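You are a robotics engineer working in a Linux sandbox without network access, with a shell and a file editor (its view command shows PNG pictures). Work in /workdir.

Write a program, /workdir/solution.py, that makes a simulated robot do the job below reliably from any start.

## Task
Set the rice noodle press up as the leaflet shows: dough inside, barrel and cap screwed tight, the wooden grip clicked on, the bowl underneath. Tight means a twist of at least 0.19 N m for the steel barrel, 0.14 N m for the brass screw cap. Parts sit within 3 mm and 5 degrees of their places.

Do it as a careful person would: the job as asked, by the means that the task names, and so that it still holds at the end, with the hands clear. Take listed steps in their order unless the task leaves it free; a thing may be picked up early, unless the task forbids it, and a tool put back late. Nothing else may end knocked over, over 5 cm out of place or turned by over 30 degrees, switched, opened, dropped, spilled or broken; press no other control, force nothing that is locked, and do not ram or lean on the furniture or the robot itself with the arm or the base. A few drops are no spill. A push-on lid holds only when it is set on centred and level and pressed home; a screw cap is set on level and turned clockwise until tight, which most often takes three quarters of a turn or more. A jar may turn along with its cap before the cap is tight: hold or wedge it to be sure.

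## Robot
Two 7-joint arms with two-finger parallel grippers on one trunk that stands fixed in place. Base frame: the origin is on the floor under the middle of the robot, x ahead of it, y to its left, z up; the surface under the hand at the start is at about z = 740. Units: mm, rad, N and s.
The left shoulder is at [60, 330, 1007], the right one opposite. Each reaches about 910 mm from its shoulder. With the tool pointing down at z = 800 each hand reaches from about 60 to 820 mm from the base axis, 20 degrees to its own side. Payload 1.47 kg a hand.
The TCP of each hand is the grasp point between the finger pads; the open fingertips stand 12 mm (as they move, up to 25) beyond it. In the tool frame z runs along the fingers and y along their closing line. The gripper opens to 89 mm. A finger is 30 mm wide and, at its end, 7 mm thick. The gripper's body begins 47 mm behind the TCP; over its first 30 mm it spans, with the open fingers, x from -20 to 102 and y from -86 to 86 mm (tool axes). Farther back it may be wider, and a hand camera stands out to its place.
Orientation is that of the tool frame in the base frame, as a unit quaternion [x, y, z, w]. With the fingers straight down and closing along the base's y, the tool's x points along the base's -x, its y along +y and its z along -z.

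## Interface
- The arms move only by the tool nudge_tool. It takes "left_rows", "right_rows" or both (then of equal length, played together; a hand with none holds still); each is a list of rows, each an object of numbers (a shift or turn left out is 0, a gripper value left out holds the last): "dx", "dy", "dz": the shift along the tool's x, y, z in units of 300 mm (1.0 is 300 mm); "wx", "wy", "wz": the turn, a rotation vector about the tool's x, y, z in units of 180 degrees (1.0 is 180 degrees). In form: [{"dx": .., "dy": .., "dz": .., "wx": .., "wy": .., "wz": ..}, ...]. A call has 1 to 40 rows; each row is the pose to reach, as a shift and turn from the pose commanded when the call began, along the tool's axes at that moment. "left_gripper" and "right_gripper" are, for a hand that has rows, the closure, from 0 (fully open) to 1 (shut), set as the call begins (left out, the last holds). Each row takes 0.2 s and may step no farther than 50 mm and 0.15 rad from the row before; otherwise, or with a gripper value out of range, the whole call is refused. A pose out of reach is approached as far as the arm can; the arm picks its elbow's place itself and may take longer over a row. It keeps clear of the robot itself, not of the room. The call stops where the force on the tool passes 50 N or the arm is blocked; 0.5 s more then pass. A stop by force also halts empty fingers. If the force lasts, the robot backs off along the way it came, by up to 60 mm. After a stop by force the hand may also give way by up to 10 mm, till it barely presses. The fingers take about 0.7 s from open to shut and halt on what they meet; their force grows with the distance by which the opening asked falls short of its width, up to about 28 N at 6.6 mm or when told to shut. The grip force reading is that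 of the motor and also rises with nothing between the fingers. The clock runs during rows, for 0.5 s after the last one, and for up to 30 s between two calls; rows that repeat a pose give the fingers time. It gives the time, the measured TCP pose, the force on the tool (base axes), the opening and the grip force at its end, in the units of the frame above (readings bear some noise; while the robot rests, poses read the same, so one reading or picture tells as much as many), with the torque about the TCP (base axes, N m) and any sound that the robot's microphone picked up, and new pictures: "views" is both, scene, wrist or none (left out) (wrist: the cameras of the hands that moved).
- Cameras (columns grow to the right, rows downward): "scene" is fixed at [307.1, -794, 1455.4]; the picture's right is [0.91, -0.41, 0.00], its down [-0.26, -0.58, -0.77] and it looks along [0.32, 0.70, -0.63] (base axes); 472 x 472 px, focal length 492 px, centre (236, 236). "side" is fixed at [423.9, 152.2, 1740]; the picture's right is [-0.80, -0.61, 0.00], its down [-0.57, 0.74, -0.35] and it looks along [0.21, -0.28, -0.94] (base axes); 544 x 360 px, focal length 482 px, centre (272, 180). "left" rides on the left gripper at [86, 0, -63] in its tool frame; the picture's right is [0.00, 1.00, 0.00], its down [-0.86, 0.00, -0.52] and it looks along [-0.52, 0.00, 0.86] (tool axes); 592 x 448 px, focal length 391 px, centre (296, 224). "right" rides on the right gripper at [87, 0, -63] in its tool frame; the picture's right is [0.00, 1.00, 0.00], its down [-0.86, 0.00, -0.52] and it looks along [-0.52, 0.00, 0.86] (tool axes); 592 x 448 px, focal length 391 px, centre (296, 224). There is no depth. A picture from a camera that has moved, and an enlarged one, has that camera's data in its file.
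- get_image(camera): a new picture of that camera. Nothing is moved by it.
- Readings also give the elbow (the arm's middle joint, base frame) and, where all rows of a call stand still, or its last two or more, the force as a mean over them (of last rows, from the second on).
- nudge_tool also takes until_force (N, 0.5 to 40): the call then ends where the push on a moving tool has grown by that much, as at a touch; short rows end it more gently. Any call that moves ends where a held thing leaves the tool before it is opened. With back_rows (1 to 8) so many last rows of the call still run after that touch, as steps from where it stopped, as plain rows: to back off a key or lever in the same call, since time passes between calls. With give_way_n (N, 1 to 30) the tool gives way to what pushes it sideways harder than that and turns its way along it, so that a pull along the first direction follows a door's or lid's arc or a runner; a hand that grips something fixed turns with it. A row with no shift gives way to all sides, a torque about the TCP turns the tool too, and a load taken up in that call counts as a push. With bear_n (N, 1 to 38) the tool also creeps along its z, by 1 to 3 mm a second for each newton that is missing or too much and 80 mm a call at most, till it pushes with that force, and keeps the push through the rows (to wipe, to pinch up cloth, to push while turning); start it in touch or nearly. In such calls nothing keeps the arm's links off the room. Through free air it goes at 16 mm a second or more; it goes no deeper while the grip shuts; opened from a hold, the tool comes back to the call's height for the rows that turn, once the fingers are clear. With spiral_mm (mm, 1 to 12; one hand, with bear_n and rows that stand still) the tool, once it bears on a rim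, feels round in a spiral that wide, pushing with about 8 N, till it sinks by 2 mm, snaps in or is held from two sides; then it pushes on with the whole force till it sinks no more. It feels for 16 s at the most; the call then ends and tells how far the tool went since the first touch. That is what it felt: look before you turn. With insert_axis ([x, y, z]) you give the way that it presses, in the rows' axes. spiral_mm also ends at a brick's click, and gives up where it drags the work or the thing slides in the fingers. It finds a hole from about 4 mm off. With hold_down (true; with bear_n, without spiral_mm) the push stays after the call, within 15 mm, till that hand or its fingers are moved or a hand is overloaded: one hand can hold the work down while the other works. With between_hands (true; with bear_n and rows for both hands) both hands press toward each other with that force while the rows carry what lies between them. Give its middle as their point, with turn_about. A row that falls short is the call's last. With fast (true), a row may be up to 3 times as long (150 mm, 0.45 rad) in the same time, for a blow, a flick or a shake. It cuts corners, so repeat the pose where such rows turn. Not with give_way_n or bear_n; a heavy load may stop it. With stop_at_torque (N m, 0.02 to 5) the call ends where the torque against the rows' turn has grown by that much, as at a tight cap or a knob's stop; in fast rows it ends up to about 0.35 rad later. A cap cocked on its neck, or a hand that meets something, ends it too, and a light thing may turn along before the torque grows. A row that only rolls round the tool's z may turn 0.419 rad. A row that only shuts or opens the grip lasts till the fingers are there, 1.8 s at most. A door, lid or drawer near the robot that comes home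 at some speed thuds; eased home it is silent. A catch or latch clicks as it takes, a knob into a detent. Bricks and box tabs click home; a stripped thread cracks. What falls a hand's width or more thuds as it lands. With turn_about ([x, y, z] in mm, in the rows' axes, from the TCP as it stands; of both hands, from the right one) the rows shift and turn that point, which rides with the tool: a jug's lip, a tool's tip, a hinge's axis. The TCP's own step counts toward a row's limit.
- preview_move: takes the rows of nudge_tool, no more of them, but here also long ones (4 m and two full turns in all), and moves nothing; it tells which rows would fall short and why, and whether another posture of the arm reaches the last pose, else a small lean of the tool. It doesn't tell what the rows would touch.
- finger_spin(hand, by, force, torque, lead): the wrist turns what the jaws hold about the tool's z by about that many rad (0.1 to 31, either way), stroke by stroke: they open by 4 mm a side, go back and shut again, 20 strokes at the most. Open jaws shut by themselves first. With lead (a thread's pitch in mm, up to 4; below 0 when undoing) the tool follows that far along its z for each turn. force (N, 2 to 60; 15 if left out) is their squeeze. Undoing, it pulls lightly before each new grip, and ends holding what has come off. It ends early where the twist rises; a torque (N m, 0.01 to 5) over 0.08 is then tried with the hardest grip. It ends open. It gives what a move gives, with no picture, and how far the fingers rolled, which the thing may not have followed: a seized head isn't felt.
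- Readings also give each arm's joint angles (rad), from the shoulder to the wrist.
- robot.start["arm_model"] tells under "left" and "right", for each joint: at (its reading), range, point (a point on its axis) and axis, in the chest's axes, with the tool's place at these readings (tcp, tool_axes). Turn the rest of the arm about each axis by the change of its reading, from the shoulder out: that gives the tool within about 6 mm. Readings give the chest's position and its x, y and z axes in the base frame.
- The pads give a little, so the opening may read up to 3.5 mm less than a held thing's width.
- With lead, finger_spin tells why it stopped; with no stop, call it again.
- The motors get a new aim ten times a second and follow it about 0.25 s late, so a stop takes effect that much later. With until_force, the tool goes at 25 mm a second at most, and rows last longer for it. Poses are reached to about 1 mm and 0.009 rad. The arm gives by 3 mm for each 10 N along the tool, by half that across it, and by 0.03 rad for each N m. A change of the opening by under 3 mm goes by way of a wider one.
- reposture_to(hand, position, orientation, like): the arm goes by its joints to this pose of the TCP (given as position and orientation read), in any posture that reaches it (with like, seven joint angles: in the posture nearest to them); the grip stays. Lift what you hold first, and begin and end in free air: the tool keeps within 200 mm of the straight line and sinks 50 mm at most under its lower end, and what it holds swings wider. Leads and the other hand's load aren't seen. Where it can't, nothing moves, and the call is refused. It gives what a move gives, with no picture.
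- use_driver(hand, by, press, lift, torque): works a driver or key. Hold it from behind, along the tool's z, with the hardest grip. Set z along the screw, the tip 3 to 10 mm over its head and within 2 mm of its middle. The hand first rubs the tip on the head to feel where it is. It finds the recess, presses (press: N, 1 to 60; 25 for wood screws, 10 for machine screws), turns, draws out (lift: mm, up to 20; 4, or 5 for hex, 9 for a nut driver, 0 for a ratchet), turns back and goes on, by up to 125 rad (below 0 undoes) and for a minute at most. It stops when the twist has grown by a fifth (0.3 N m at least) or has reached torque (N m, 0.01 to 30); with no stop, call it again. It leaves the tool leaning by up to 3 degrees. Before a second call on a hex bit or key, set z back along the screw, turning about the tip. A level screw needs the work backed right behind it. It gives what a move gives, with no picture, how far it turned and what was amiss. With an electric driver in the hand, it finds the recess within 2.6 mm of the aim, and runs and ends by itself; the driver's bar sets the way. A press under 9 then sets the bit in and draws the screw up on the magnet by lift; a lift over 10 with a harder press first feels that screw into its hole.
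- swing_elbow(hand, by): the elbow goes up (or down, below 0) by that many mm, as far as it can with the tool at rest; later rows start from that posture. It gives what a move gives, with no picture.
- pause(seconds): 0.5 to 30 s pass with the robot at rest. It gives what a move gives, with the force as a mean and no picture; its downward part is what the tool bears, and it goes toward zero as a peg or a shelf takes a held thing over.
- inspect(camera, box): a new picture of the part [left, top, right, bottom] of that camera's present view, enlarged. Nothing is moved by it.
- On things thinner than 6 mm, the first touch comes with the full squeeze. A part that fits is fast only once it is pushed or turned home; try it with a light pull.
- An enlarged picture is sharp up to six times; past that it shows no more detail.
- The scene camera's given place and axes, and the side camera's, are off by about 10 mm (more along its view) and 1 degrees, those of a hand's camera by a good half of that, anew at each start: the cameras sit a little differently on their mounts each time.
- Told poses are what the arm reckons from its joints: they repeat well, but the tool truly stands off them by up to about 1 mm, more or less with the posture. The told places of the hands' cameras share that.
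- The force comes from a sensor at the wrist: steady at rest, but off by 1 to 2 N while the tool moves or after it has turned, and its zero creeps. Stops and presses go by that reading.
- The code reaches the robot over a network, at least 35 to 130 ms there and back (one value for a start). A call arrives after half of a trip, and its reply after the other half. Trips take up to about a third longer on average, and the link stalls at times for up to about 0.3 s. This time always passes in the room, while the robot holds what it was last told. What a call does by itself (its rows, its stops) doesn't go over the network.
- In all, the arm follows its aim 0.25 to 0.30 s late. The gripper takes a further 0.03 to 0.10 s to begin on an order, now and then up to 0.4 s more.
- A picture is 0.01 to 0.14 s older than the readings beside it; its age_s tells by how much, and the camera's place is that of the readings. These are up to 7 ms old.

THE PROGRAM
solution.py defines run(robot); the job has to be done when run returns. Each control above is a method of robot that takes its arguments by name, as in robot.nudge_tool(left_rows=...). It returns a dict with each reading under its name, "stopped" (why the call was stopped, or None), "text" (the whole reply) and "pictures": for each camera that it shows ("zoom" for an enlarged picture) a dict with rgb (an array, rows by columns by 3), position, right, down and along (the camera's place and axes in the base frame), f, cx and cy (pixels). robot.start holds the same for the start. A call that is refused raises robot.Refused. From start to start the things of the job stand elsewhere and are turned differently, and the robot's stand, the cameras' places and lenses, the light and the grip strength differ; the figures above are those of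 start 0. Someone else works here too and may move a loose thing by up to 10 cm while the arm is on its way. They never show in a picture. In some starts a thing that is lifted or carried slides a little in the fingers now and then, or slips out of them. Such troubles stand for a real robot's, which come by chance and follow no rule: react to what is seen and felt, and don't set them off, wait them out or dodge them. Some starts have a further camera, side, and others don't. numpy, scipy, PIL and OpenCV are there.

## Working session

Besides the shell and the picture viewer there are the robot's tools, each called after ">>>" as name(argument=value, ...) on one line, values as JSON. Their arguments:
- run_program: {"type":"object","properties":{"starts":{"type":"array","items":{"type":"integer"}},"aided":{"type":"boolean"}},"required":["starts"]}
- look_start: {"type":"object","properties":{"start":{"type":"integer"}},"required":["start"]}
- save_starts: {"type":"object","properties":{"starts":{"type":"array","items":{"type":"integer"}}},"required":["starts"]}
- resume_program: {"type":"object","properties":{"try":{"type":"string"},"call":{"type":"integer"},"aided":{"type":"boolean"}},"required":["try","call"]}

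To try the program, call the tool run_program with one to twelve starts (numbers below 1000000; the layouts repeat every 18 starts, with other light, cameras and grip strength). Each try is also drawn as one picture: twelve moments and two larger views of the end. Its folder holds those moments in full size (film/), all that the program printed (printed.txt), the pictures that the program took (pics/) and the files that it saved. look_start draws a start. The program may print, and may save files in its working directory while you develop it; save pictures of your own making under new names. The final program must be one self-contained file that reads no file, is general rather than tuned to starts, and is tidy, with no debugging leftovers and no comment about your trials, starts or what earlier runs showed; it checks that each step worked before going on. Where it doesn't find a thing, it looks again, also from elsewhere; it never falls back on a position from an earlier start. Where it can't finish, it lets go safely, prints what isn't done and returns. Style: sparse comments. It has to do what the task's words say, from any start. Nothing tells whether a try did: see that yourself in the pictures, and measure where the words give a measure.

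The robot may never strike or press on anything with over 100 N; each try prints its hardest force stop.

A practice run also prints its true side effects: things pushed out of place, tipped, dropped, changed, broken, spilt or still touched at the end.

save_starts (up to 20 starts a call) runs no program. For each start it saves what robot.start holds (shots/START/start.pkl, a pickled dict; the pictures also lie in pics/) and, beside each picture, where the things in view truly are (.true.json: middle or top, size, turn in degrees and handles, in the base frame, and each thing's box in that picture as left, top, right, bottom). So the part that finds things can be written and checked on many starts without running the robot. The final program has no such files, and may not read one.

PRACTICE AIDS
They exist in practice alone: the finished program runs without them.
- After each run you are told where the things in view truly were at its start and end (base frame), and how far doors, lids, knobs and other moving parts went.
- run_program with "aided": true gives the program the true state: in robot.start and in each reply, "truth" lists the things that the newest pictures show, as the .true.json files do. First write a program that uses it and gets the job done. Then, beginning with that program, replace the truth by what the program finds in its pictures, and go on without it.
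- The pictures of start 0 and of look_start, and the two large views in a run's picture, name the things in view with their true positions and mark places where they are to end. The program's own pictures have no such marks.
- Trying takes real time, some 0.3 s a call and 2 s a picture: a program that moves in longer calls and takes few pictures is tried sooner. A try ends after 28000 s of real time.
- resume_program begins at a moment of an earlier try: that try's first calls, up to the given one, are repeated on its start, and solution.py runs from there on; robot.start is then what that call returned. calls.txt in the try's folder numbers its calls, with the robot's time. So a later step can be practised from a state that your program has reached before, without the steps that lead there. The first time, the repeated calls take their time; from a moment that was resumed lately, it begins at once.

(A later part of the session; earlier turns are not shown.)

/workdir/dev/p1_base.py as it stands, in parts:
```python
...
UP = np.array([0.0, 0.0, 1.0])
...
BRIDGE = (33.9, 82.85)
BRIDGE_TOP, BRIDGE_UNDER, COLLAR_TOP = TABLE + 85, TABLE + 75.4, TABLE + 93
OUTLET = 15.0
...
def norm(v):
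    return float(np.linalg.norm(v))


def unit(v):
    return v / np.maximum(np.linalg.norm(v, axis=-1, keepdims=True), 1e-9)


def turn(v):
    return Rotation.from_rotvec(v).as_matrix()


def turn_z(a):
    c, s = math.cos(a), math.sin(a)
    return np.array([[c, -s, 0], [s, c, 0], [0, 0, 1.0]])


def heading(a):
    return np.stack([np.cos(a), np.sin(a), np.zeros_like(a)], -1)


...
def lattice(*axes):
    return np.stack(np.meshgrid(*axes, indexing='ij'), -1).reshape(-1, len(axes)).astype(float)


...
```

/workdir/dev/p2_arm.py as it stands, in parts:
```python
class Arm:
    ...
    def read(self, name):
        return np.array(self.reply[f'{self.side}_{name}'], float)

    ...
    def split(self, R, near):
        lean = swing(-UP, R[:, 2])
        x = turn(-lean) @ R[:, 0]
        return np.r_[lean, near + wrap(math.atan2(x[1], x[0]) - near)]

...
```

View /workdir/view/a.png

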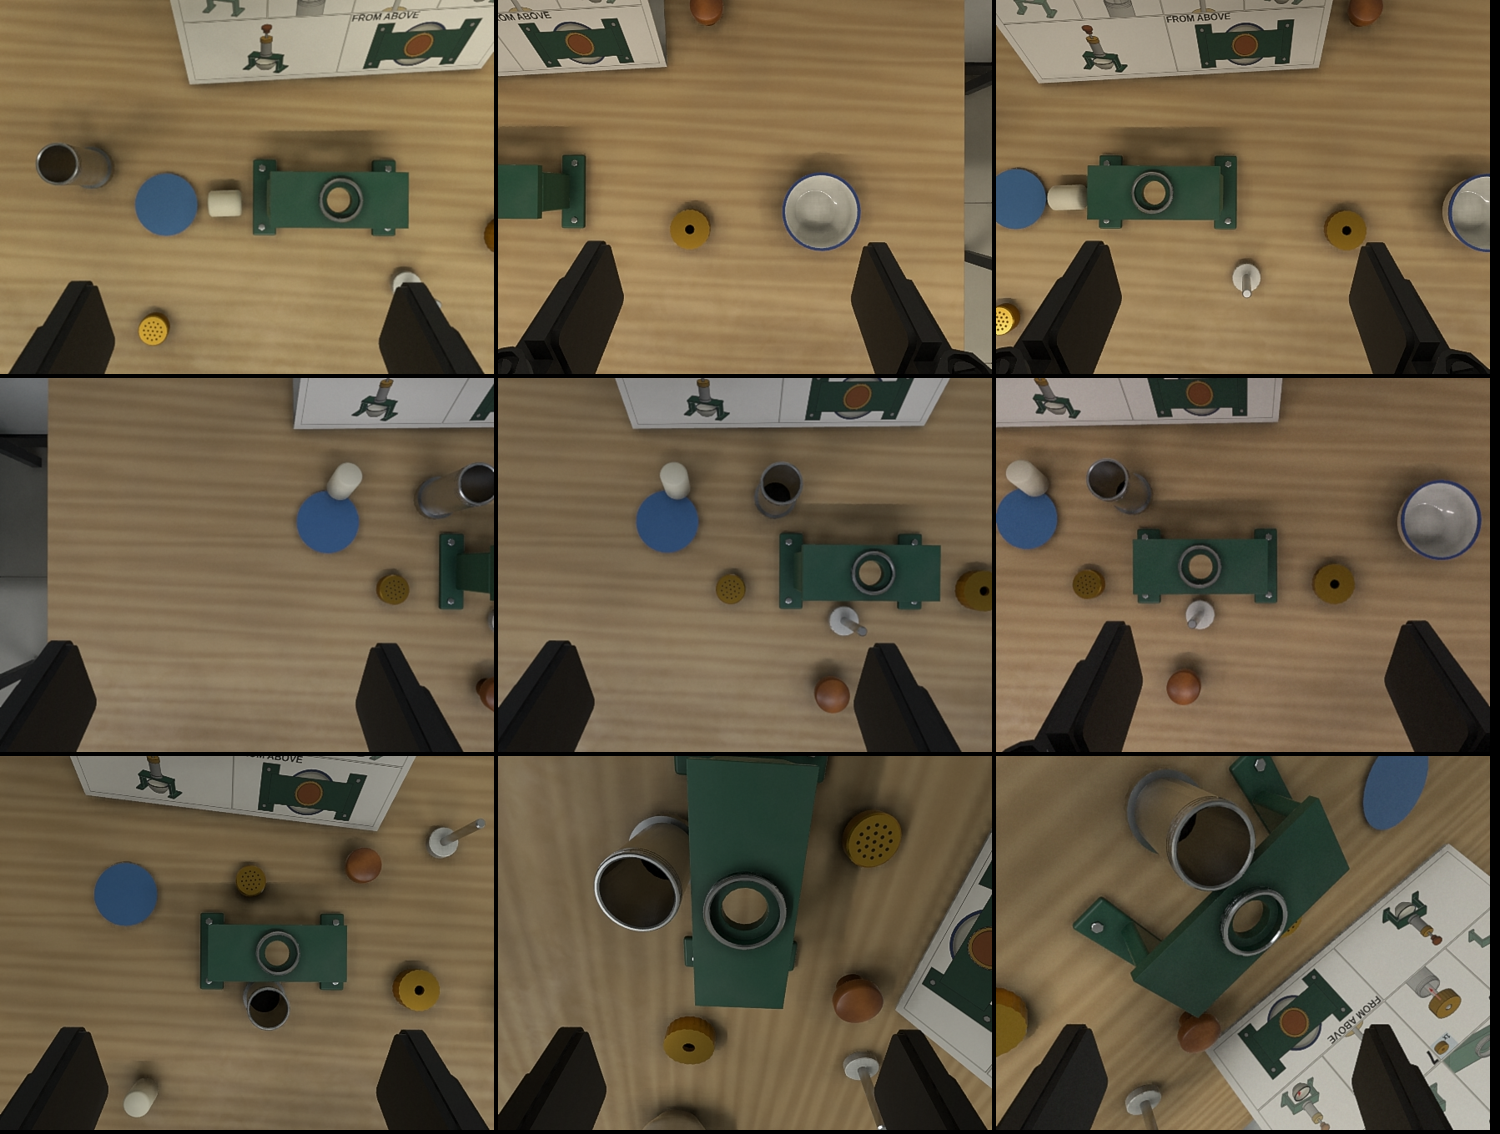

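```bash
cd /workdir; cat > dev/p3_view.py <<'EOF'
class View:
    """A hand camera's picture, seen through that camera's calibration."""

    def __init__(self, picture, arm):
        self.arm = arm
        self.rgb = picture['rgb'].astype(np.float32)
        self.told = np.array(picture['position'], float), np.column_stack(
            [picture['right'], picture['down'], picture['along']])
        self.f = picture['f']
        self.centre = np.array([picture['cx'], picture['cy']]) - 0.5
        self.size = np.array(self.rgb.shape[1::-1])
        self.tool = arm.measured()
        self.opening = arm.opening
        self.logs = np.log(cv2.GaussianBlur(self.rgb, (0, 0), 0.8) + 8)

    def pose(self, mount=None):
        mount = self.arm.mount if mount is None else mount
        eye, axes = self.told
        return eye + axes @ mount[:3], axes @ turn(mount[3:])

    @property
    def eye(self):
        return self.pose()[0]

    def project(self, points, mount=None):
        eye, axes = self.pose(mount)
        d = (points - eye) @ axes
        return self.centre + self.f * d[..., :2] / np.maximum(d[..., 2:], 1)

    def on_level(self, pixels, z):
        eye, axes = self.pose()
        rays = np.c_[(pixels - self.centre) / self.f, np.ones(len(pixels))] @ axes.T
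        return eye + rays * (z - eye[2]) / np.minimum(rays[:, 2:], -0.05)

    def scale(self, point):
        """Pixels per mm."""
        return self.f / norm(point - self.eye)

    def inside(self, pixels):
        return ((pixels > 1) & (pixels < self.size - 2)).all(-1)

    def sample(self, image, pixels):
        flat = pixels.reshape(-1, 1, 2).astype(np.float32)
        out = [cv2.remap(image, flat[i:i + 30000], None, cv2.INTER_LINEAR, borderMode=cv2.BORDER_REPLICATE)
               for i in range(0, len(flat), 30000)]
        return np.concatenate(out).reshape(pixels.shape[:-1] + image.shape[2:])

    def normals(self, points, tangents):
        pixels = self.project(points)
        along = unit(self.project(points + 0.2 * tangents) - pixels)
        return pixels, along[..., ::-1] * [1, -1]

    def tones(self):
        """Brightness, redness and yellowness of each pixel, against the table's."""
        r, g, b = np.moveaxis(self.logs - self.arm.table_colour, -1, 0)
        return g, r - g, g - b


def stand_edges(place, eye):
    """Points of the bridge's outline as seen from the eye, with tangents and outward directions."""
    local = turn_z(-place[2]) @ (eye - [*place[:2], 0])
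    points, outward = [], []
    for axis, side in itertools.product((0, 1), (1, -1)):
        out = np.eye(3)[axis] * side
        z = BRIDGE_UNDER if local @ out > BRIDGE[axis] else BRIDGE_TOP
        for s in np.linspace(-0.93, 0.93, (40, 20)[axis]):
            points.append(out * BRIDGE[axis] + np.eye(3)[1 - axis] * s * BRIDGE[1 - axis] + UP * z)
            outward.append(out)
    for out in heading(np.linspace(0, 2 * math.pi, 30, endpoint=False)):
        points.append(out * OUTLET + UP * (BRIDGE_UNDER if local @ out < OUTLET else BRIDGE_TOP))
        outward.append(-out)
    return np.array(points), np.cross(UP, outward), np.array(outward)


def from_stand(place, points):
    return points @ turn_z(place[2]).T + [*place[:2], 0]


def stand_marks(view, place, reach):
    """Where the green of the bridge ends, within reach (mm) of where it should."""
    points, tangents, outward = stand_edges(place, view.eye)
    world, axes = from_stand(place, points), turn_z(place[2]).T
    pixels, normal = view.normals(world, tangents @ axes)
    normal *= np.sign(((view.project(world + outward @ axes) - pixels) * normal).sum(1))[:, None]
    span = reach * view.scale(world.mean(0)) + 2
    steps = np.arange(-span, span, 0.25)
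    track = pixels[:, None] + steps[:, None] * normal[:, None]
    balanced = view.rgb / np.exp(view.arm.table_colour)
    profile = view.sample(balanced[..., 0] - 0.75 * balanced[..., 1], track)
    rise = gaussian_filter1d(profile, 3, axis=1, order=1)
    best = rise.argmax(1)
    good = ((best > 2) & (best < len(steps) - 3) & view.inside(track).all(1)
            & (profile.min(1) < -0.01) & (profile[:, -1] > 0.05))
    return points[good], (pixels + steps[best][:, None] * normal)[good], normal[good]


def fit_stand(views, place, reaches, calibrate):
    """The stand's x, y and yaw; with calibrate, also the mount of the views' camera."""
    arm = views[0].arm

    def misses(x):
        mount = x[3:] if calibrate else None
        gaps = [((v.project(from_stand(x[:3], p), mount) - u) * n).sum(1) / v.scale(np.r_[x[:2], BRIDGE_TOP])
                for v, (p, u, n) in zip(views, marks)]
        return np.concatenate(gaps + [x[3:6] / 60, x[6:] * 8, (x[:3] - start) / 100])

    start = np.array(place, float)
    for reach in reaches:
        marks = [stand_marks(v, place, reach) for v in views]
        x = np.r_[place, arm.mount] if calibrate else place
        found = least_squares(misses, x, loss='cauchy', f_scale=max(0.2, reach / 6), x_scale='jac')
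        place = found.x[:3]
        if calibrate:
            arm.mount = found.x[3:]
    return place, int((abs(found.fun) < 0.8).sum()) / len(views)


def find_stand(views, spots):
    """The best of the spots for a green bridge with a steel collar; with its yaw and score."""
    def greenness(view, points):
        pixels = view.project(points)
        green = (view.tones()[1] < -0.28) & (view.tones()[2] > -0.55)
        return np.where(view.inside(pixels), view.sample(green.astype(np.float32), pixels), 0.4)

    around = heading(np.linspace(0, 2 * math.pi, 12, endpoint=False))
    deck = lattice((-26, 26), np.linspace(-74, 74, 7), (BRIDGE_TOP,))
    beside = lattice((-44, 44), (-50, -25, 0, 25, 50), (BRIDGE_TOP,))
    best = (-9, None)
    for view in views:
        at = np.c_[spots, np.zeros(len(spots))][:, None]
        collar = (greenness(view, at + around * 31 + UP * BRIDGE_TOP).mean(1)
                  - greenness(view, at + around * 6 + UP * BRIDGE_TOP).mean(1))
        for k in np.argsort(-collar)[:12]:
            yaws = np.linspace(-math.pi / 2, math.pi / 2, 46)
            shapes = [np.array([from_stand([*spots[k], a], s) for a in yaws]) for s in (deck, beside)]
            score = collar[k] + greenness(view, shapes[0]).mean(1) - greenness(view, shapes[1]).mean(1)
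            if score.max() > best[0]:
                best = (float(score.max()), np.r_[spots[k], yaws[score.argmax()]])
    return best[1], best[0]


EOF
cat > dev/offline.py <<'EOF'
import pickle,glob,sys,os,time
_here=os.path.dirname(os.path.abspath(__file__))
for _f in sorted(glob.glob(_here+'/p[0-9]_*.py')): exec(compile(open(_f).read(),_f,'exec'))
np.set_printoptions(suppress=True,linewidth=170,precision=3)
class FakeArm:
    def __init__(s,side): s.side=side;s.mount=np.zeros(6);s.table_colour=None
    def measured(s): return s.pose
def load(path):
    D=pickle.load(open(path,'rb'));arms={h:FakeArm(h) for h in('left','right')};V=[]
    for s in D['shots']:
        a=arms[s['side']];a.pose=s['pose'];a.opening=s['opening'];v=View(s['pic'],a);v.tag=s['tag'];v.rec=s;V.append(v)
    for a in arms.values():
        sv=[v.logs[100:260,100:500].reshape(-1,3) for v in V if v.arm is a and v.tag=='survey']
        if sv: a.table_colour=np.median(np.concatenate(sv),0)
    return D,arms,V
def surveys(): return sorted(glob.glob('runs/01[23]_start*/shots.pkl'),key=lambda p:int(p.split('start')[1].split('/')[0]))
EOF
cat > /tmp/t.py <<'EOF'
exec(open('dev/offline.py').read().replace('__file__',"'dev/offline.py'"))
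CAL={}
for path in surveys():
    t0=time.time();D,arms,V=load(path)
    place,sc=find_stand([v for v in V if v.tag=='survey'],lattice(np.arange(450,850,5),np.arange(-500,500,5)))
    print(path[5:16],place,round(sc,2))
    for a in arms.values():
        vs=[v for v in V if v.arm is a and v.tag=='calib']
        p,n=fit_stand(vs,place,(24,12,6,3,1.5),True)
        per=np.array([fit_stand([v],p,(2,1.5),False)[0]-p for v in vs])
        v=vs[0];tp,tR=v.tool
        print('   ',a.side[0],p,int(n),a.mount[:3].round(1),a.mount[3:],abs(per).max(0)[:2].round(2),(tR.T@(v.told[0]-tp)).round(0),np.exp(a.table_colour).round())
        CAL[path,a.side]=(a.mount,p)
pickle.dump(CAL,open('dev/cal.pkl','wb'));print(time.time()-t0)
EOF
python3 /tmp/t.py
```

```text
012_start0/ [645.    -95.      0.035] 1.9
    l [650.091 -99.514  -0.013] 116 [ 0.3  0.2 -6.9] [ 0.012 -0.004  0.007] [0.23 0.26] [ 87.   0. -65.] [142. 122.  89.]
    r [ 650.201 -100.579    0.009] 122 [ 5.2  7.4 -0. ] [ 0.008  0.009 -0.008] [0.08 0.25] [ 86.  -0. -63.] [115.  98.  70.]
012_start1/ [650.     -5.     -0.105] 1.85
    l [649.947   1.015   0.022] 113 [-3.8  1.9  6.3] [ 0.006  0.008 -0.02 ] [0.06 0.16] [ 87.   0. -64.] [131. 115.  88.]
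    r [650.245  -1.013   0.011] 121 [-1.3 -7.6 -3.7] [-0.002 -0.005 -0.006] [0.27 0.19] [ 86.   1. -64.] [123. 108.  81.]
012_start2/ [645.     -5.     -0.105] 1.88
    l [648.938  -0.369   0.01 ] 122 [-0.1 -5.3  3.8] [-0.001 -0.001 -0.015] [0.06 0.54] [ 86.  -0. -64.] [141. 117.  81.]
    r [650.14    0.1     0.005] 120 [  1.2   4.  -13.7] [ 0.005  0.007 -0.009] [0.06 0.16] [ 86.  -0. -64.] [148. 121.  82.]
012_start3/ [655.    -60.     -0.035] 1.89
    l [650.261 -49.495   0.008] 123 [ 4.8 -1.1  2.2] [-0.004  0.009 -0.014] [0.11 0.26] [ 86.   0. -64.] [125. 107.  84.]
    r [650.664 -49.235   0.008] 120 [-9.   3.6 -6.1] [-0.008  0.004 -0.003] [0.12 0.06] [ 86.  -0. -64.] [122.  99.  74.]
012_start4/ [655.    -90.      0.035] 1.93
    l [651.147 -99.632   0.006] 118 [  0.8  -1.5 -22.9] [-0.007 -0.006  0.001] [0.17 0.1 ] [ 82.   1. -56.] [129. 110.  79.]
    r [ 650.244 -100.722    0.039] 122 [-4.1 -2.2  0.8] [-0.001  0.029 -0.03 ] [0.21 0.2 ] [ 85.  -0. -63.] [136. 111.  80.]
012_start5/ [655.      0.      0.105] 1.82
    l [650.786   1.669  -0.005] 119 [ 1.2  6.9 -8. ] [-0.01   0.006  0.005] [0.1  0.17] [ 87.  -1. -64.] [130. 107.  77.]
    r [650.342   0.365   0.002] 118 [-0.3  4.9  0.1] [-0.    -0.004 -0.005] [0.08 0.13] [ 86.   0. -64.] [138. 128.  94.]
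012_start6/ [650.     40.     -0.105] 1.83
    l [649.749  50.962  -0.037] 121 [-7.9 -0.2  1.8] [ 0.001 -0.012  0.038] [0.1  0.25] [ 87.  -0. -64.] [158. 133. 101.]
    r [650.321  50.891   0.01 ] 122 [2.3 3.6 3.3] [ 0.001  0.005 -0.005] [0.08 0.28] [ 86.   0. -64.] [137. 115.  84.]
012_start7/ [655.    -95.     -0.035] 1.9
    l [ 650.079 -100.258    0.004] 119 [-2.1 -3.7 11.1] [ 0.004  0.012 -0.013] [0.07 0.16] [ 86.   0. -64.] [168. 145. 104.]
    r [649.374 -99.051  -0.036] 117 [6.5 3.8 1. ] [ 0.001 -0.022  0.03 ] [0.2  0.16] [ 86.  -0. -64.] [137. 110.  78.]
012_start8/ [645.    300.      0.035] 1.92
    l [649.645 300.32   -0.006] 118 [ 1.6 -2.5  6.3] [-0.002 -0.    -0.003] [0.07 0.2 ] [ 86.  -0. -64.] [117.  99.  74.]
    r [649.087 299.797  -0.001] 116 [ 5.6 -2.6 -6.5] [ 0.    -0.004  0.001] [0.16 0.47] [ 87.   0. -64.] [149. 126.  93.]
013_start9/ [655.    190.      0.105] 1.84
    l [648.685 199.855   0.038] 121 [-11.7   2.4  -0.7] [-0.008  0.018 -0.032] [0.15 0.18] [ 87.   0. -64.] [135. 112.  82.]
    r [650.061 200.293   0.007] 124 [ 1.8  2.2 -4.1] [ 0.004  0.003 -0.008] [0.06 0.19] [ 86.  -0. -64.] [142. 119.  87.]
013_start10 [650.     55.      0.035] 1.82
    l [652.916  49.687   0.135] 108 [-12.6  -0.   13.4] [ 0.002  0.062 -0.118] [0.27 1.13] [ 86.   1. -65.] [129. 111.  84.]
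    r [650.659  49.64    0.015] 120 [ 1.  -7.  -0.9] [-0.012  0.012 -0.012] [0.37 0.25] [ 85.  -0. -64.] [135. 117.  86.]
013_start11 [650.    100.      0.035] 1.9
    l [649.983 101.097   0.011] 116 [-6.5 -2.2 -6.3] [-0.008  0.007 -0.02 ] [0.2  0.22] [ 86.  -0. -64.] [116.  95.  71.]
    r [650.489  99.848   0.015] 123 [-4.4 -0.4  4. ] [ 0.003  0.012 -0.005] [0.17 0.25] [ 85.   0. -64.] [126. 103.  75.]
013_start12 [655.     -5.     -0.035] 1.83
    l [649.582  -0.105   0.026] 120 [-3.9  0.6 -8.2] [ 0.001  0.006 -0.025] [0.21 0.35] [ 86.  -0. -64.] [154. 133. 101.]
    r [649.43    0.656   0.017] 119 [  0.7   4.2 -11.4] [-0.001 -0.002 -0.014] [0.09 0.15] [ 86.   0. -64.] [149. 130. 100.]
013_start13 [645.      5.      0.105] 1.82
    l [650.45    0.426   0.024] 120 [-5.5  3.1 -8.3] [-0.009  0.019 -0.028] [0.15 0.07] [ 86.   1. -64.] [145. 116.  81.]
    r [649.348   0.045   0.027] 122 [-2.8 -4.   4.2] [ 0.001  0.006 -0.028] [0.05 0.16] [ 86.  -0. -64.] [143. 119.  84.]
013_start14 [650.      0.     -0.105] 1.86
    l [649.717   0.534   0.01 ] 120 [ 1.1 -0.3  0.8] [-0.006  0.002 -0.013] [0.16 0.25] [ 87.  -0. -63.] [159. 137. 100.]
    r [650.169   0.394   0.008] 120 [-1.3  3.   4.2] [ 0.002  0.01  -0.006] [0.07 0.19] [ 86.  -0. -64.] [171. 144. 101.]
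013_start15 [645.      0.     -0.035] 1.8
    l [649.833  -0.12    0.018] 116 [-6.5 -3.4  1.8] [ 0.005  0.019 -0.005] [0.14 0.39] [ 87.   0. -64.] [138. 114.  84.]
    r [650.21   -0.228   0.006] 115 [ -2.5   1.  -12.7] [-0.012  0.009 -0.002] [0.05 0.18] [ 86.  -0. -64.] [142. 120.  88.]
013_start16 [650.      5.      0.105] 1.87
    l [650.092  -0.949  -0.01 ] 124 [-0.3  1.6  3.5] [-0.004 -0.002  0.002] [0.14 0.1 ] [ 86.   0. -64.] [123. 105.  79.]
    r [650.092  -0.481  -0.014] 121 [ 1.3  0.2 -3.1] [ 0.003 -0.002  0.012] [0.05 0.12] [ 87.  -0. -64.] [132. 114.  86.]
013_start17 [650.      5.     -0.105] 1.84
    l [650.299   0.657   0.009] 123 [ 0.6 -1.9  8.6] [-0.004 -0.005 -0.004] [0.17 0.43] [ 87.   0. -63.] [127. 114.  85.]
    r [650.619   0.52   -0.002] 119 [ 1.6 -4.8 -3.1] [-0.004  0.001  0.002] [0.05 0.18] [ 86.  -0. -64.] [114.  96.  68.]
1.3720779418945312
```

```bash
cd /workdir; ls; ls dev runs; cat dev/p1_base.py; cat dev/p2_arm.py
```

```text
dev
pics
runs
shots
solution.py
start0
view
dev:
ba0.py
ba1.py
cal.pkl
e_survey.py
h1.py
lib0.py
lib1.py
mont.py
offline.py
ortho.py
p1_base.py
p2_arm.py
p3_view.py
x0.npy

runs:
002_start0
003_start0
004_start0
005_start0
006_start0
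007_start0
008_start0
009_start0
010_start0
011_start0
012_start0
012_start1
012_start2
012_start3
012_start4
012_start5
012_start6
012_start7
012_start8
013_start10
013_start11
013_start12
013_start13
013_start14
013_start15
013_start16
013_start17
013_start9
"""Assembles the rice noodle press in the leaflet's order. Units: mm, rad, N."""
import itertools
import math
from dataclasses import dataclass, field

import cv2
import numpy as np
from scipy.ndimage import gaussian_filter1d, maximum_filter1d
from scipy.optimize import least_squares
from scipy.spatial.transform import Rotation

TABLE = 740.0
UP = np.array([0.0, 0.0, 1.0])
FLIP = np.diag([1.0, -1.0, -1.0])
OPEN = 88.7
CAMERA_AT = np.array([86.5, 0.0, -63.3])
CAMERA_ALONG = np.array([-0.517, 0.0, 0.856])
CAMERA_PITCH = 0.543

# The stand in its own frame: x across the bridge, y along it.
BRIDGE = (33.9, 82.85)
BRIDGE_TOP, BRIDGE_UNDER, COLLAR_TOP = TABLE + 85, TABLE + 75.4, TABLE + 93
OUTLET = 15.0


class Trouble(Exception):
    """A step did not work out as meant."""


def norm(v):
    return float(np.linalg.norm(v))


def unit(v):
    return v / np.maximum(np.linalg.norm(v, axis=-1, keepdims=True), 1e-9)


def turn(v):
    return Rotation.from_rotvec(v).as_matrix()


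def turn_z(a):
    c, s = math.cos(a), math.sin(a)
    return np.array([[c, -s, 0], [s, c, 0], [0, 0, 1.0]])


def heading(a):
    return np.stack([np.cos(a), np.sin(a), np.zeros_like(a)], -1)


def wrap(a):
    return (a + math.pi) % (2 * math.pi) - math.pi


def angle(a, b):
    return math.atan2(norm(np.cross(a, b)), float(a @ b))


def swing(a, b):
    """Rotation vector of the shortest turn from direction a to b."""
    return unit(np.cross(a, b)) * angle(a, b)


def attitude(yaw, tilt=0.0, roll=0.0):
    """Fingers down and tilted toward yaw; without roll the camera is on that side."""
    return turn_z(yaw) @ turn([0, -tilt, 0]) @ FLIP @ turn_z(roll)


def lattice(*axes):
    return np.stack(np.meshgrid(*axes, indexing='ij'), -1).reshape(-1, len(axes)).astype(float)


def fingertip(width):
    """How far the fingertips stand beyond the TCP; they ride on 55 mm links."""
    return math.sqrt(55 ** 2 - (width / 2 - 8.9) ** 2) - 30.0


class Arm:
    """One arm, with an estimate of the pose that it was last told."""

    def __init__(self, robot, side):
        self.robot, self.side = robot, side
        self.sign = 1 if side == 'left' else -1
        self.shoulder = np.array([60.0, 330.0 * self.sign, 1007.0])
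        self.reply = robot.start
        self.p, self.R = self.measured()
        self.mount = np.zeros(6)
        self.stand = None
        self.held = None
        self.sounds = []

    def read(self, name):
        return np.array(self.reply[f'{self.side}_{name}'], float)

    def measured(self):
        return self.read('position'), Rotation.from_quat(self.read('orientation')).as_matrix()

    @property
    def opening(self):
        return float(self.read('opening'))

    def azimuth(self, p):
        return math.atan2(p[1] - self.shoulder[1], p[0] - self.shoulder[0])

    def wrist(self, p, R):
        z = R[:, 2]
        knee = p - 247 * z
        out = knee - self.shoulder
        return knee - 76 * unit(out - (out @ z) * z)

    def stretch(self, p, R):
        """Distance from shoulder to wrist; 649 with the arm straight."""
        return norm(self.wrist(p, R) - self.shoulder)

    def split(self, R, near):
        lean = swing(-UP, R[:, 2])
        x = turn(-lean) @ R[:, 0]
        return np.r_[lean, near + wrap(math.atan2(x[1], x[0]) - near)]

    def blend(self, p, R):
        """Attitudes on the way to R, turning the way that the last joint has room for."""
        a = self.split(self.R, self.azimuth(self.p) + self.sign * self.read('joint angles')[6])
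        b = self.split(R, self.azimuth(p))

        def at(s):
            c = a + (b - a) * s
            return turn(c[:3]) @ turn_z(c[3]) @ FLIP
        return at, norm(b - a)

    def note(self, reply):
        self.reply = reply
        if reply.get('heard'):
            self.sounds.append(str(reply['heard']))
        return reply

    def play(self, poses, width=None, **options):
        """Runs the poses as rows; returns why it stopped, or None."""
        rows = []
        for p, R in poses:
            step = np.r_[self.R.T @ (p - self.p) / 300, Rotation.from_matrix(self.R.T @ R).as_rotvec() / math.pi]
            rows.append(dict(zip(('dx', 'dy', 'dz', 'wx', 'wy', 'wz'), step.tolist())))
        options[f'{self.side}_rows'] = rows
        if width is not None:
            options[f'{self.side}_gripper'] = float(np.clip(1 - width / OPEN, 0, 1))
        stopped = self.note(self.robot.nudge_tool(**options))['stopped']
        p, R = self.measured()
        start, goal, aim = self.p, *poses[-1]
        way = goal - start
        off = Rotation.from_matrix(R @ aim.T).as_rotvec()
        if 'bear_n' in options or 'give_way_n' in options or norm(off) > 0.04:
            self.p, self.R = p, R
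        elif stopped and 'until_force' in options:
            self.p, self.R = start + way * ((p - start) @ way) / max(way @ way, 1e-6), aim
        elif stopped:
            self.p, self.R = p, aim
        else:
            trust = min(1.0, norm(way) / 120)
            self.p, self.R = goal + (p - goal) * trust, turn(off * 0.4 * trust) @ aim
        return stopped

    def follow(self, poses, width=None, **options):
        while poses:
            count = 1
            while (count < min(40, len(poses)) and norm(poses[count][0] - self.p) < 560
                   and np.trace(self.R.T @ poses[count][1]) > -0.7):
                count += 1
            stopped = self.play(poses[:count], width, **options)
            if stopped:
                return stopped
            goal, poses = poses[count - 1], poses[count:]
            if poses and norm(goal[0] - self.p) > 8:
                return 'fell short'
        return None

    def line(self, p, R=None, step=30.0, width=None, rest=0, **options):
        R = self.R if R is None else R
        w = Rotation.from_matrix(self.R.T @ R).as_rotvec()
        n = max(1, math.ceil(norm(p - self.p) / step), math.ceil(norm(w) / 0.1))
        poses = [(self.p + (p - self.p) * k / n, self.R @ turn(w * k / n)) for k in range(1, n + 1)]
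        return self.follow(poses + poses[-1:] * rest, width, **options)

    def settle(self, p, R=None):
        """Goes to a nearby pose and trims away what the readings show to be left."""
        self.line(p, R, step=12, rest=1)
        for _ in range(2):
            miss = p - self.measured()[0]
            if norm(miss) < 0.6:
                break
            self.line(self.p + miss * 0.8, rest=1)
        self.p = (self.p + p) / 2

    def feel(self, shift, force=4.0, step=2.0):
        """Moves until a touch; returns whether there was one."""
        return bool(self.line(self.p + shift, step=step, until_force=force))

    def grip(self, width):
        self.play([(self.p, self.R)], width)
        return self.opening

    def look(self, point=None, radius=None):
        """A picture of the hand's camera, enlarged round the point if one is given."""
        if point is None:
            return View(self.robot.get_image(camera=self.side)['pictures'][self.side], self)
        whole = self.robot.start['pictures'][self.side]
        p, R = self.measured()
        axes = np.column_stack([[0, 1, 0], np.cross(CAMERA_ALONG, [0, 1, 0]), CAMERA_ALONG])
        d = turn(self.mount[3:]).T @ (axes.T @ (R.T @ (point - p) - CAMERA_AT) - self.mount[:3])
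        size = np.array(whole['rgb'].shape[1::-1], float)
        half = size / 2 * np.clip(2 * radius * whole['f'] / max(d[2], 1) / size[1], 0.2, 1)
        middle = np.clip(size / 2 + whole['f'] * d[:2] / max(d[2], 1), half, size - half)
        box = np.r_[middle - half, middle + half].round().astype(int).tolist()
        return View(self.robot.inspect(camera=self.side, box=box)['pictures']['zoom'], self)

    def aim(self, point, distance, R):
        """The TCP's place from which the camera looks at the point."""
        return point - R @ (CAMERA_AT + distance * CAMERA_ALONG)
```

```bash
cd /workdir; cat dev/p3_view.py; cat dev/offline.py; cat dev/e_survey.py; cat /tmp/t.py
```

```text
class View:
    """A hand camera's picture, seen through that camera's calibration."""

    def __init__(self, picture, arm):
        self.arm = arm
        self.rgb = picture['rgb'].astype(np.float32)
        self.told = np.array(picture['position'], float), np.column_stack(
            [picture['right'], picture['down'], picture['along']])
        self.f = picture['f']
        self.centre = np.array([picture['cx'], picture['cy']]) - 0.5
        self.size = np.array(self.rgb.shape[1::-1])
        self.tool = arm.measured()
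        self.opening = arm.opening
        self.logs = np.log(cv2.GaussianBlur(self.rgb, (0, 0), 0.8) + 8)

    def pose(self, mount=None):
        mount = self.arm.mount if mount is None else mount
        eye, axes = self.told
        return eye + axes @ mount[:3], axes @ turn(mount[3:])

    @property
    def eye(self):
        return self.pose()[0]

    def project(self, points, mount=None):
        eye, axes = self.pose(mount)
        d = (points - eye) @ axes
        return self.centre + self.f * d[..., :2] / np.maximum(d[..., 2:], 1)

    def on_level(self, pixels, z):
        eye, axes = self.pose()
        rays = np.c_[(pixels - self.centre) / self.f, np.ones(len(pixels))] @ axes.T
        return eye + rays * (z - eye[2]) / np.minimum(rays[:, 2:], -0.05)

    def scale(self, point):
        """Pixels per mm."""
        return self.f / norm(point - self.eye)

    def inside(self, pixels):
        return ((pixels > 1) & (pixels < self.size - 2)).all(-1)

    def sample(self, image, pixels):
        flat = pixels.reshape(-1, 1, 2).astype(np.float32)
        out = [cv2.remap(image, flat[i:i + 30000], None, cv2.INTER_LINEAR, borderMode=cv2.BORDER_REPLICATE)
               for i in range(0, len(flat), 30000)]
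        return np.concatenate(out).reshape(pixels.shape[:-1] + image.shape[2:])

    def normals(self, points, tangents):
        pixels = self.project(points)
        along = unit(self.project(points + 0.2 * tangents) - pixels)
        return pixels, along[..., ::-1] * [1, -1]

    def tones(self):
        """Brightness, redness and yellowness of each pixel, against the table's."""
        r, g, b = np.moveaxis(self.logs - self.arm.table_colour, -1, 0)
        return g, r - g, g - b


def stand_edges(place, eye):
    """Points of the bridge's outline as seen from the eye, with tangents and outward directions."""
    local = turn_z(-place[2]) @ (eye - [*place[:2], 0])
    points, outward = [], []
    for axis, side in itertools.product((0, 1), (1, -1)):
        out = np.eye(3)[axis] * side
        z = BRIDGE_UNDER if local @ out > BRIDGE[axis] else BRIDGE_TOP
        for s in np.linspace(-0.93, 0.93, (40, 20)[axis]):
            points.append(out * BRIDGE[axis] + np.eye(3)[1 - axis] * s * BRIDGE[1 - axis] + UP * z)
            outward.append(out)
    for out in heading(np.linspace(0, 2 * math.pi, 30, endpoint=False)):
        points.append(out * OUTLET + UP * (BRIDGE_UNDER if local @ out < OUTLET else BRIDGE_TOP))
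        outward.append(-out)
    return np.array(points), np.cross(UP, outward), np.array(outward)


def from_stand(place, points):
    return points @ turn_z(place[2]).T + [*place[:2], 0]


def stand_marks(view, place, reach):
    """Where the green of the bridge ends, within reach (mm) of where it should."""
    points, tangents, outward = stand_edges(place, view.eye)
    world, axes = from_stand(place, points), turn_z(place[2]).T
    pixels, normal = view.normals(world, tangents @ axes)
    normal *= np.sign(((view.project(world + outward @ axes) - pixels) * normal).sum(1))[:, None]
    span = reach * view.scale(world.mean(0)) + 2
    steps = np.arange(-span, span, 0.25)
    track = pixels[:, None] + steps[:, None] * normal[:, None]
    balanced = view.rgb / np.exp(view.arm.table_colour)
    profile = view.sample(balanced[..., 0] - 0.75 * balanced[..., 1], track)
    rise = gaussian_filter1d(profile, 3, axis=1, order=1)
    best = rise.argmax(1)
    good = ((best > 2) & (best < len(steps) - 3) & view.inside(track).all(1)
            & (profile.min(1) < -0.01) & (profile[:, -1] > 0.05))
    return points[good], (pixels + steps[best][:, None] * normal)[good], normal[good]


def fit_stand(views, place, reaches, calibrate):
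    """The stand's x, y and yaw; with calibrate, also the mount of the views' camera."""
    arm = views[0].arm

    def misses(x):
        mount = x[3:] if calibrate else None
        gaps = [((v.project(from_stand(x[:3], p), mount) - u) * n).sum(1) / v.scale(np.r_[x[:2], BRIDGE_TOP])
                for v, (p, u, n) in zip(views, marks)]
        return np.concatenate(gaps + [x[3:6] / 60, x[6:] * 8, (x[:3] - start) / 100])

    start = np.array(place, float)
    for reach in reaches:
        marks = [stand_marks(v, place, reach) for v in views]
        x = np.r_[place, arm.mount] if calibrate else place
        found = least_squares(misses, x, loss='cauchy', f_scale=max(0.2, reach / 6), x_scale='jac')
        place = found.x[:3]
        if calibrate:
            arm.mount = found.x[3:]
    return place, int((abs(found.fun) < 0.8).sum()) / len(views)


def find_stand(views, spots):
    """The best of the spots for a green bridge with a steel collar; with its yaw and score."""
    def greenness(view, points):
        pixels = view.project(points)
        green = (view.tones()[1] < -0.28) & (view.tones()[2] > -0.55)
        return np.where(view.inside(pixels), view.sample(green.astype(np.float32), pixels), 0.4)

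    around = heading(np.linspace(0, 2 * math.pi, 12, endpoint=False))
    deck = lattice((-26, 26), np.linspace(-74, 74, 7), (BRIDGE_TOP,))
    beside = lattice((-44, 44), (-50, -25, 0, 25, 50), (BRIDGE_TOP,))
    best = (-9, None)
    for view in views:
        at = np.c_[spots, np.zeros(len(spots))][:, None]
        collar = (greenness(view, at + around * 31 + UP * BRIDGE_TOP).mean(1)
                  - greenness(view, at + around * 6 + UP * BRIDGE_TOP).mean(1))
        for k in np.argsort(-collar)[:12]:
            yaws = np.linspace(-math.pi / 2, math.pi / 2, 46)
            shapes = [np.array([from_stand([*spots[k], a], s) for a in yaws]) for s in (deck, beside)]
            score = collar[k] + greenness(view, shapes[0]).mean(1) - greenness(view, shapes[1]).mean(1)
            if score.max() > best[0]:
                best = (float(score.max()), np.r_[spots[k], yaws[score.argmax()]])
    return best[1], best[0]


import pickle,glob,sys,os,time
_here=os.path.dirname(os.path.abspath(__file__))
for _f in sorted(glob.glob(_here+'/p[0-9]_*.py')): exec(compile(open(_f).read(),_f,'exec'))
np.set_printoptions(suppress=True,linewidth=170,precision=3)
class FakeArm:
    def __init__(s,side): s.side=side;s.mount=np.zeros(6);s.table_colour=None
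    def measured(s): return s.pose
def load(path):
    D=pickle.load(open(path,'rb'));arms={h:FakeArm(h) for h in('left','right')};V=[]
    for s in D['shots']:
        a=arms[s['side']];a.pose=s['pose'];a.opening=s['opening'];v=View(s['pic'],a);v.tag=s['tag'];v.rec=s;V.append(v)
    for a in arms.values():
        sv=[v.logs[100:260,100:500].reshape(-1,3) for v in V if v.arm is a and v.tag=='survey']
        if sv: a.table_colour=np.median(np.concatenate(sv),0)
    return D,arms,V
def surveys(): return sorted(glob.glob('runs/01[23]_start*/shots.pkl'),key=lambda p:int(p.split('start')[1].split('/')[0]))
import pickle
SH=[]
class View:
    def __init__(s,pic,arm):
        s.pic=pic;SH.append(dict(pic=pic,side=arm.side,tag=TAG[0],pose=arm.measured(),opening=arm.opening,q=arm.read('joint angles')))
TAG=['']
def go(a,p,R,width=None):
    at,ang=a.blend(p,R);n=max(1,math.ceil(norm(p-a.p)/40),math.ceil(ang/.13))
    P=[(a.p+(p-a.p)*k/n,at(k/n)) for k in range(1,n+1)]
    st=a.follow(P+P[-1:],width);m=a.measured()
    if st or norm(m[0]-p)>2: print('short',a.side,p.round(),(m[0]-p).round(1),st,a.read('joint angles'))
def run(robot):
    arms=[Arm(robot,s) for s in('left','right')]
    park=lambda a:go(a,np.array([380,440.*a.sign,1080]),attitude(0,.2))
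    for a in arms: park(a)
    TAG[0]='survey';G=[]
    for a in arms:
        for y in(340,110):
            R=attitude(0,CAMERA_PITCH);go(a,a.aim(np.array([660,y*a.sign,TABLE]),480,R),R);p=a.look().pic
            im=p['rgb'].astype(float);m=((im[...,1]>im[...,0]*1.15)&(im[...,1]>im[...,2]*1.05)).astype(np.uint8)
            v,u=np.nonzero(cv2.morphologyEx(m,cv2.MORPH_OPEN,np.ones((3,3))));Rc=np.array([p['right'],p['down'],p['along']]).T
            r=np.c_[(u-p['cx'])/p['f'],(v-p['cy'])/p['f'],np.ones(len(u))]@Rc.T
            P=p['position']+r*((820-p['position'][2])/r[:,2])[:,None];G.append(P[P[:,0]<780])
        park(a)
    C=np.r_[np.median(np.concatenate(G),0)[:2],COLLAR_TOP]
    TAG[0]='calib'
    for a in arms:
        for roll in(-1.7,-.6,.6,1.7):
            for lean in np.arange(0,1.01,.1):
                R=attitude(a.azimuth(C),lean,roll);p=a.aim(C,220,R)
                if a.stretch(p,R)<615: break
            go(a,p,R);a.look()
        park(a)
    T={}
    for c in('scene','side'):
        T.update({t['name'].split()[-1]:t for t in robot.get_image(camera=c)['truth']})
    pickle.dump(dict(shots=SH,truth=T),open('shots.pkl','wb'))
exec(open('dev/offline.py').read().replace('__file__',"'dev/offline.py'"))
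CAL={}
for path in surveys():
    t0=time.time();D,arms,V=load(path)
    place,sc=find_stand([v for v in V if v.tag=='survey'],lattice(np.arange(450,850,5),np.arange(-500,500,5)))
    print(path[5:16],place,round(sc,2))
    for a in arms.values():
        vs=[v for v in V if v.arm is a and v.tag=='calib']
        p,n=fit_stand(vs,place,(24,12,6,3,1.5),True)
        per=np.array([fit_stand([v],p,(2,1.5),False)[0]-p for v in vs])
        v=vs[0];tp,tR=v.tool
        print('   ',a.side[0],p,int(n),a.mount[:3].round(1),a.mount[3:],abs(per).max(0)[:2].round(2),(tR.T@(v.told[0]-tp)).round(0),np.exp(a.table_colour).round())
        CAL[path,a.side]=(a.mount,p)
pickle.dump(CAL,open('dev/cal.pkl','wb'));print(time.time()-t0)
```

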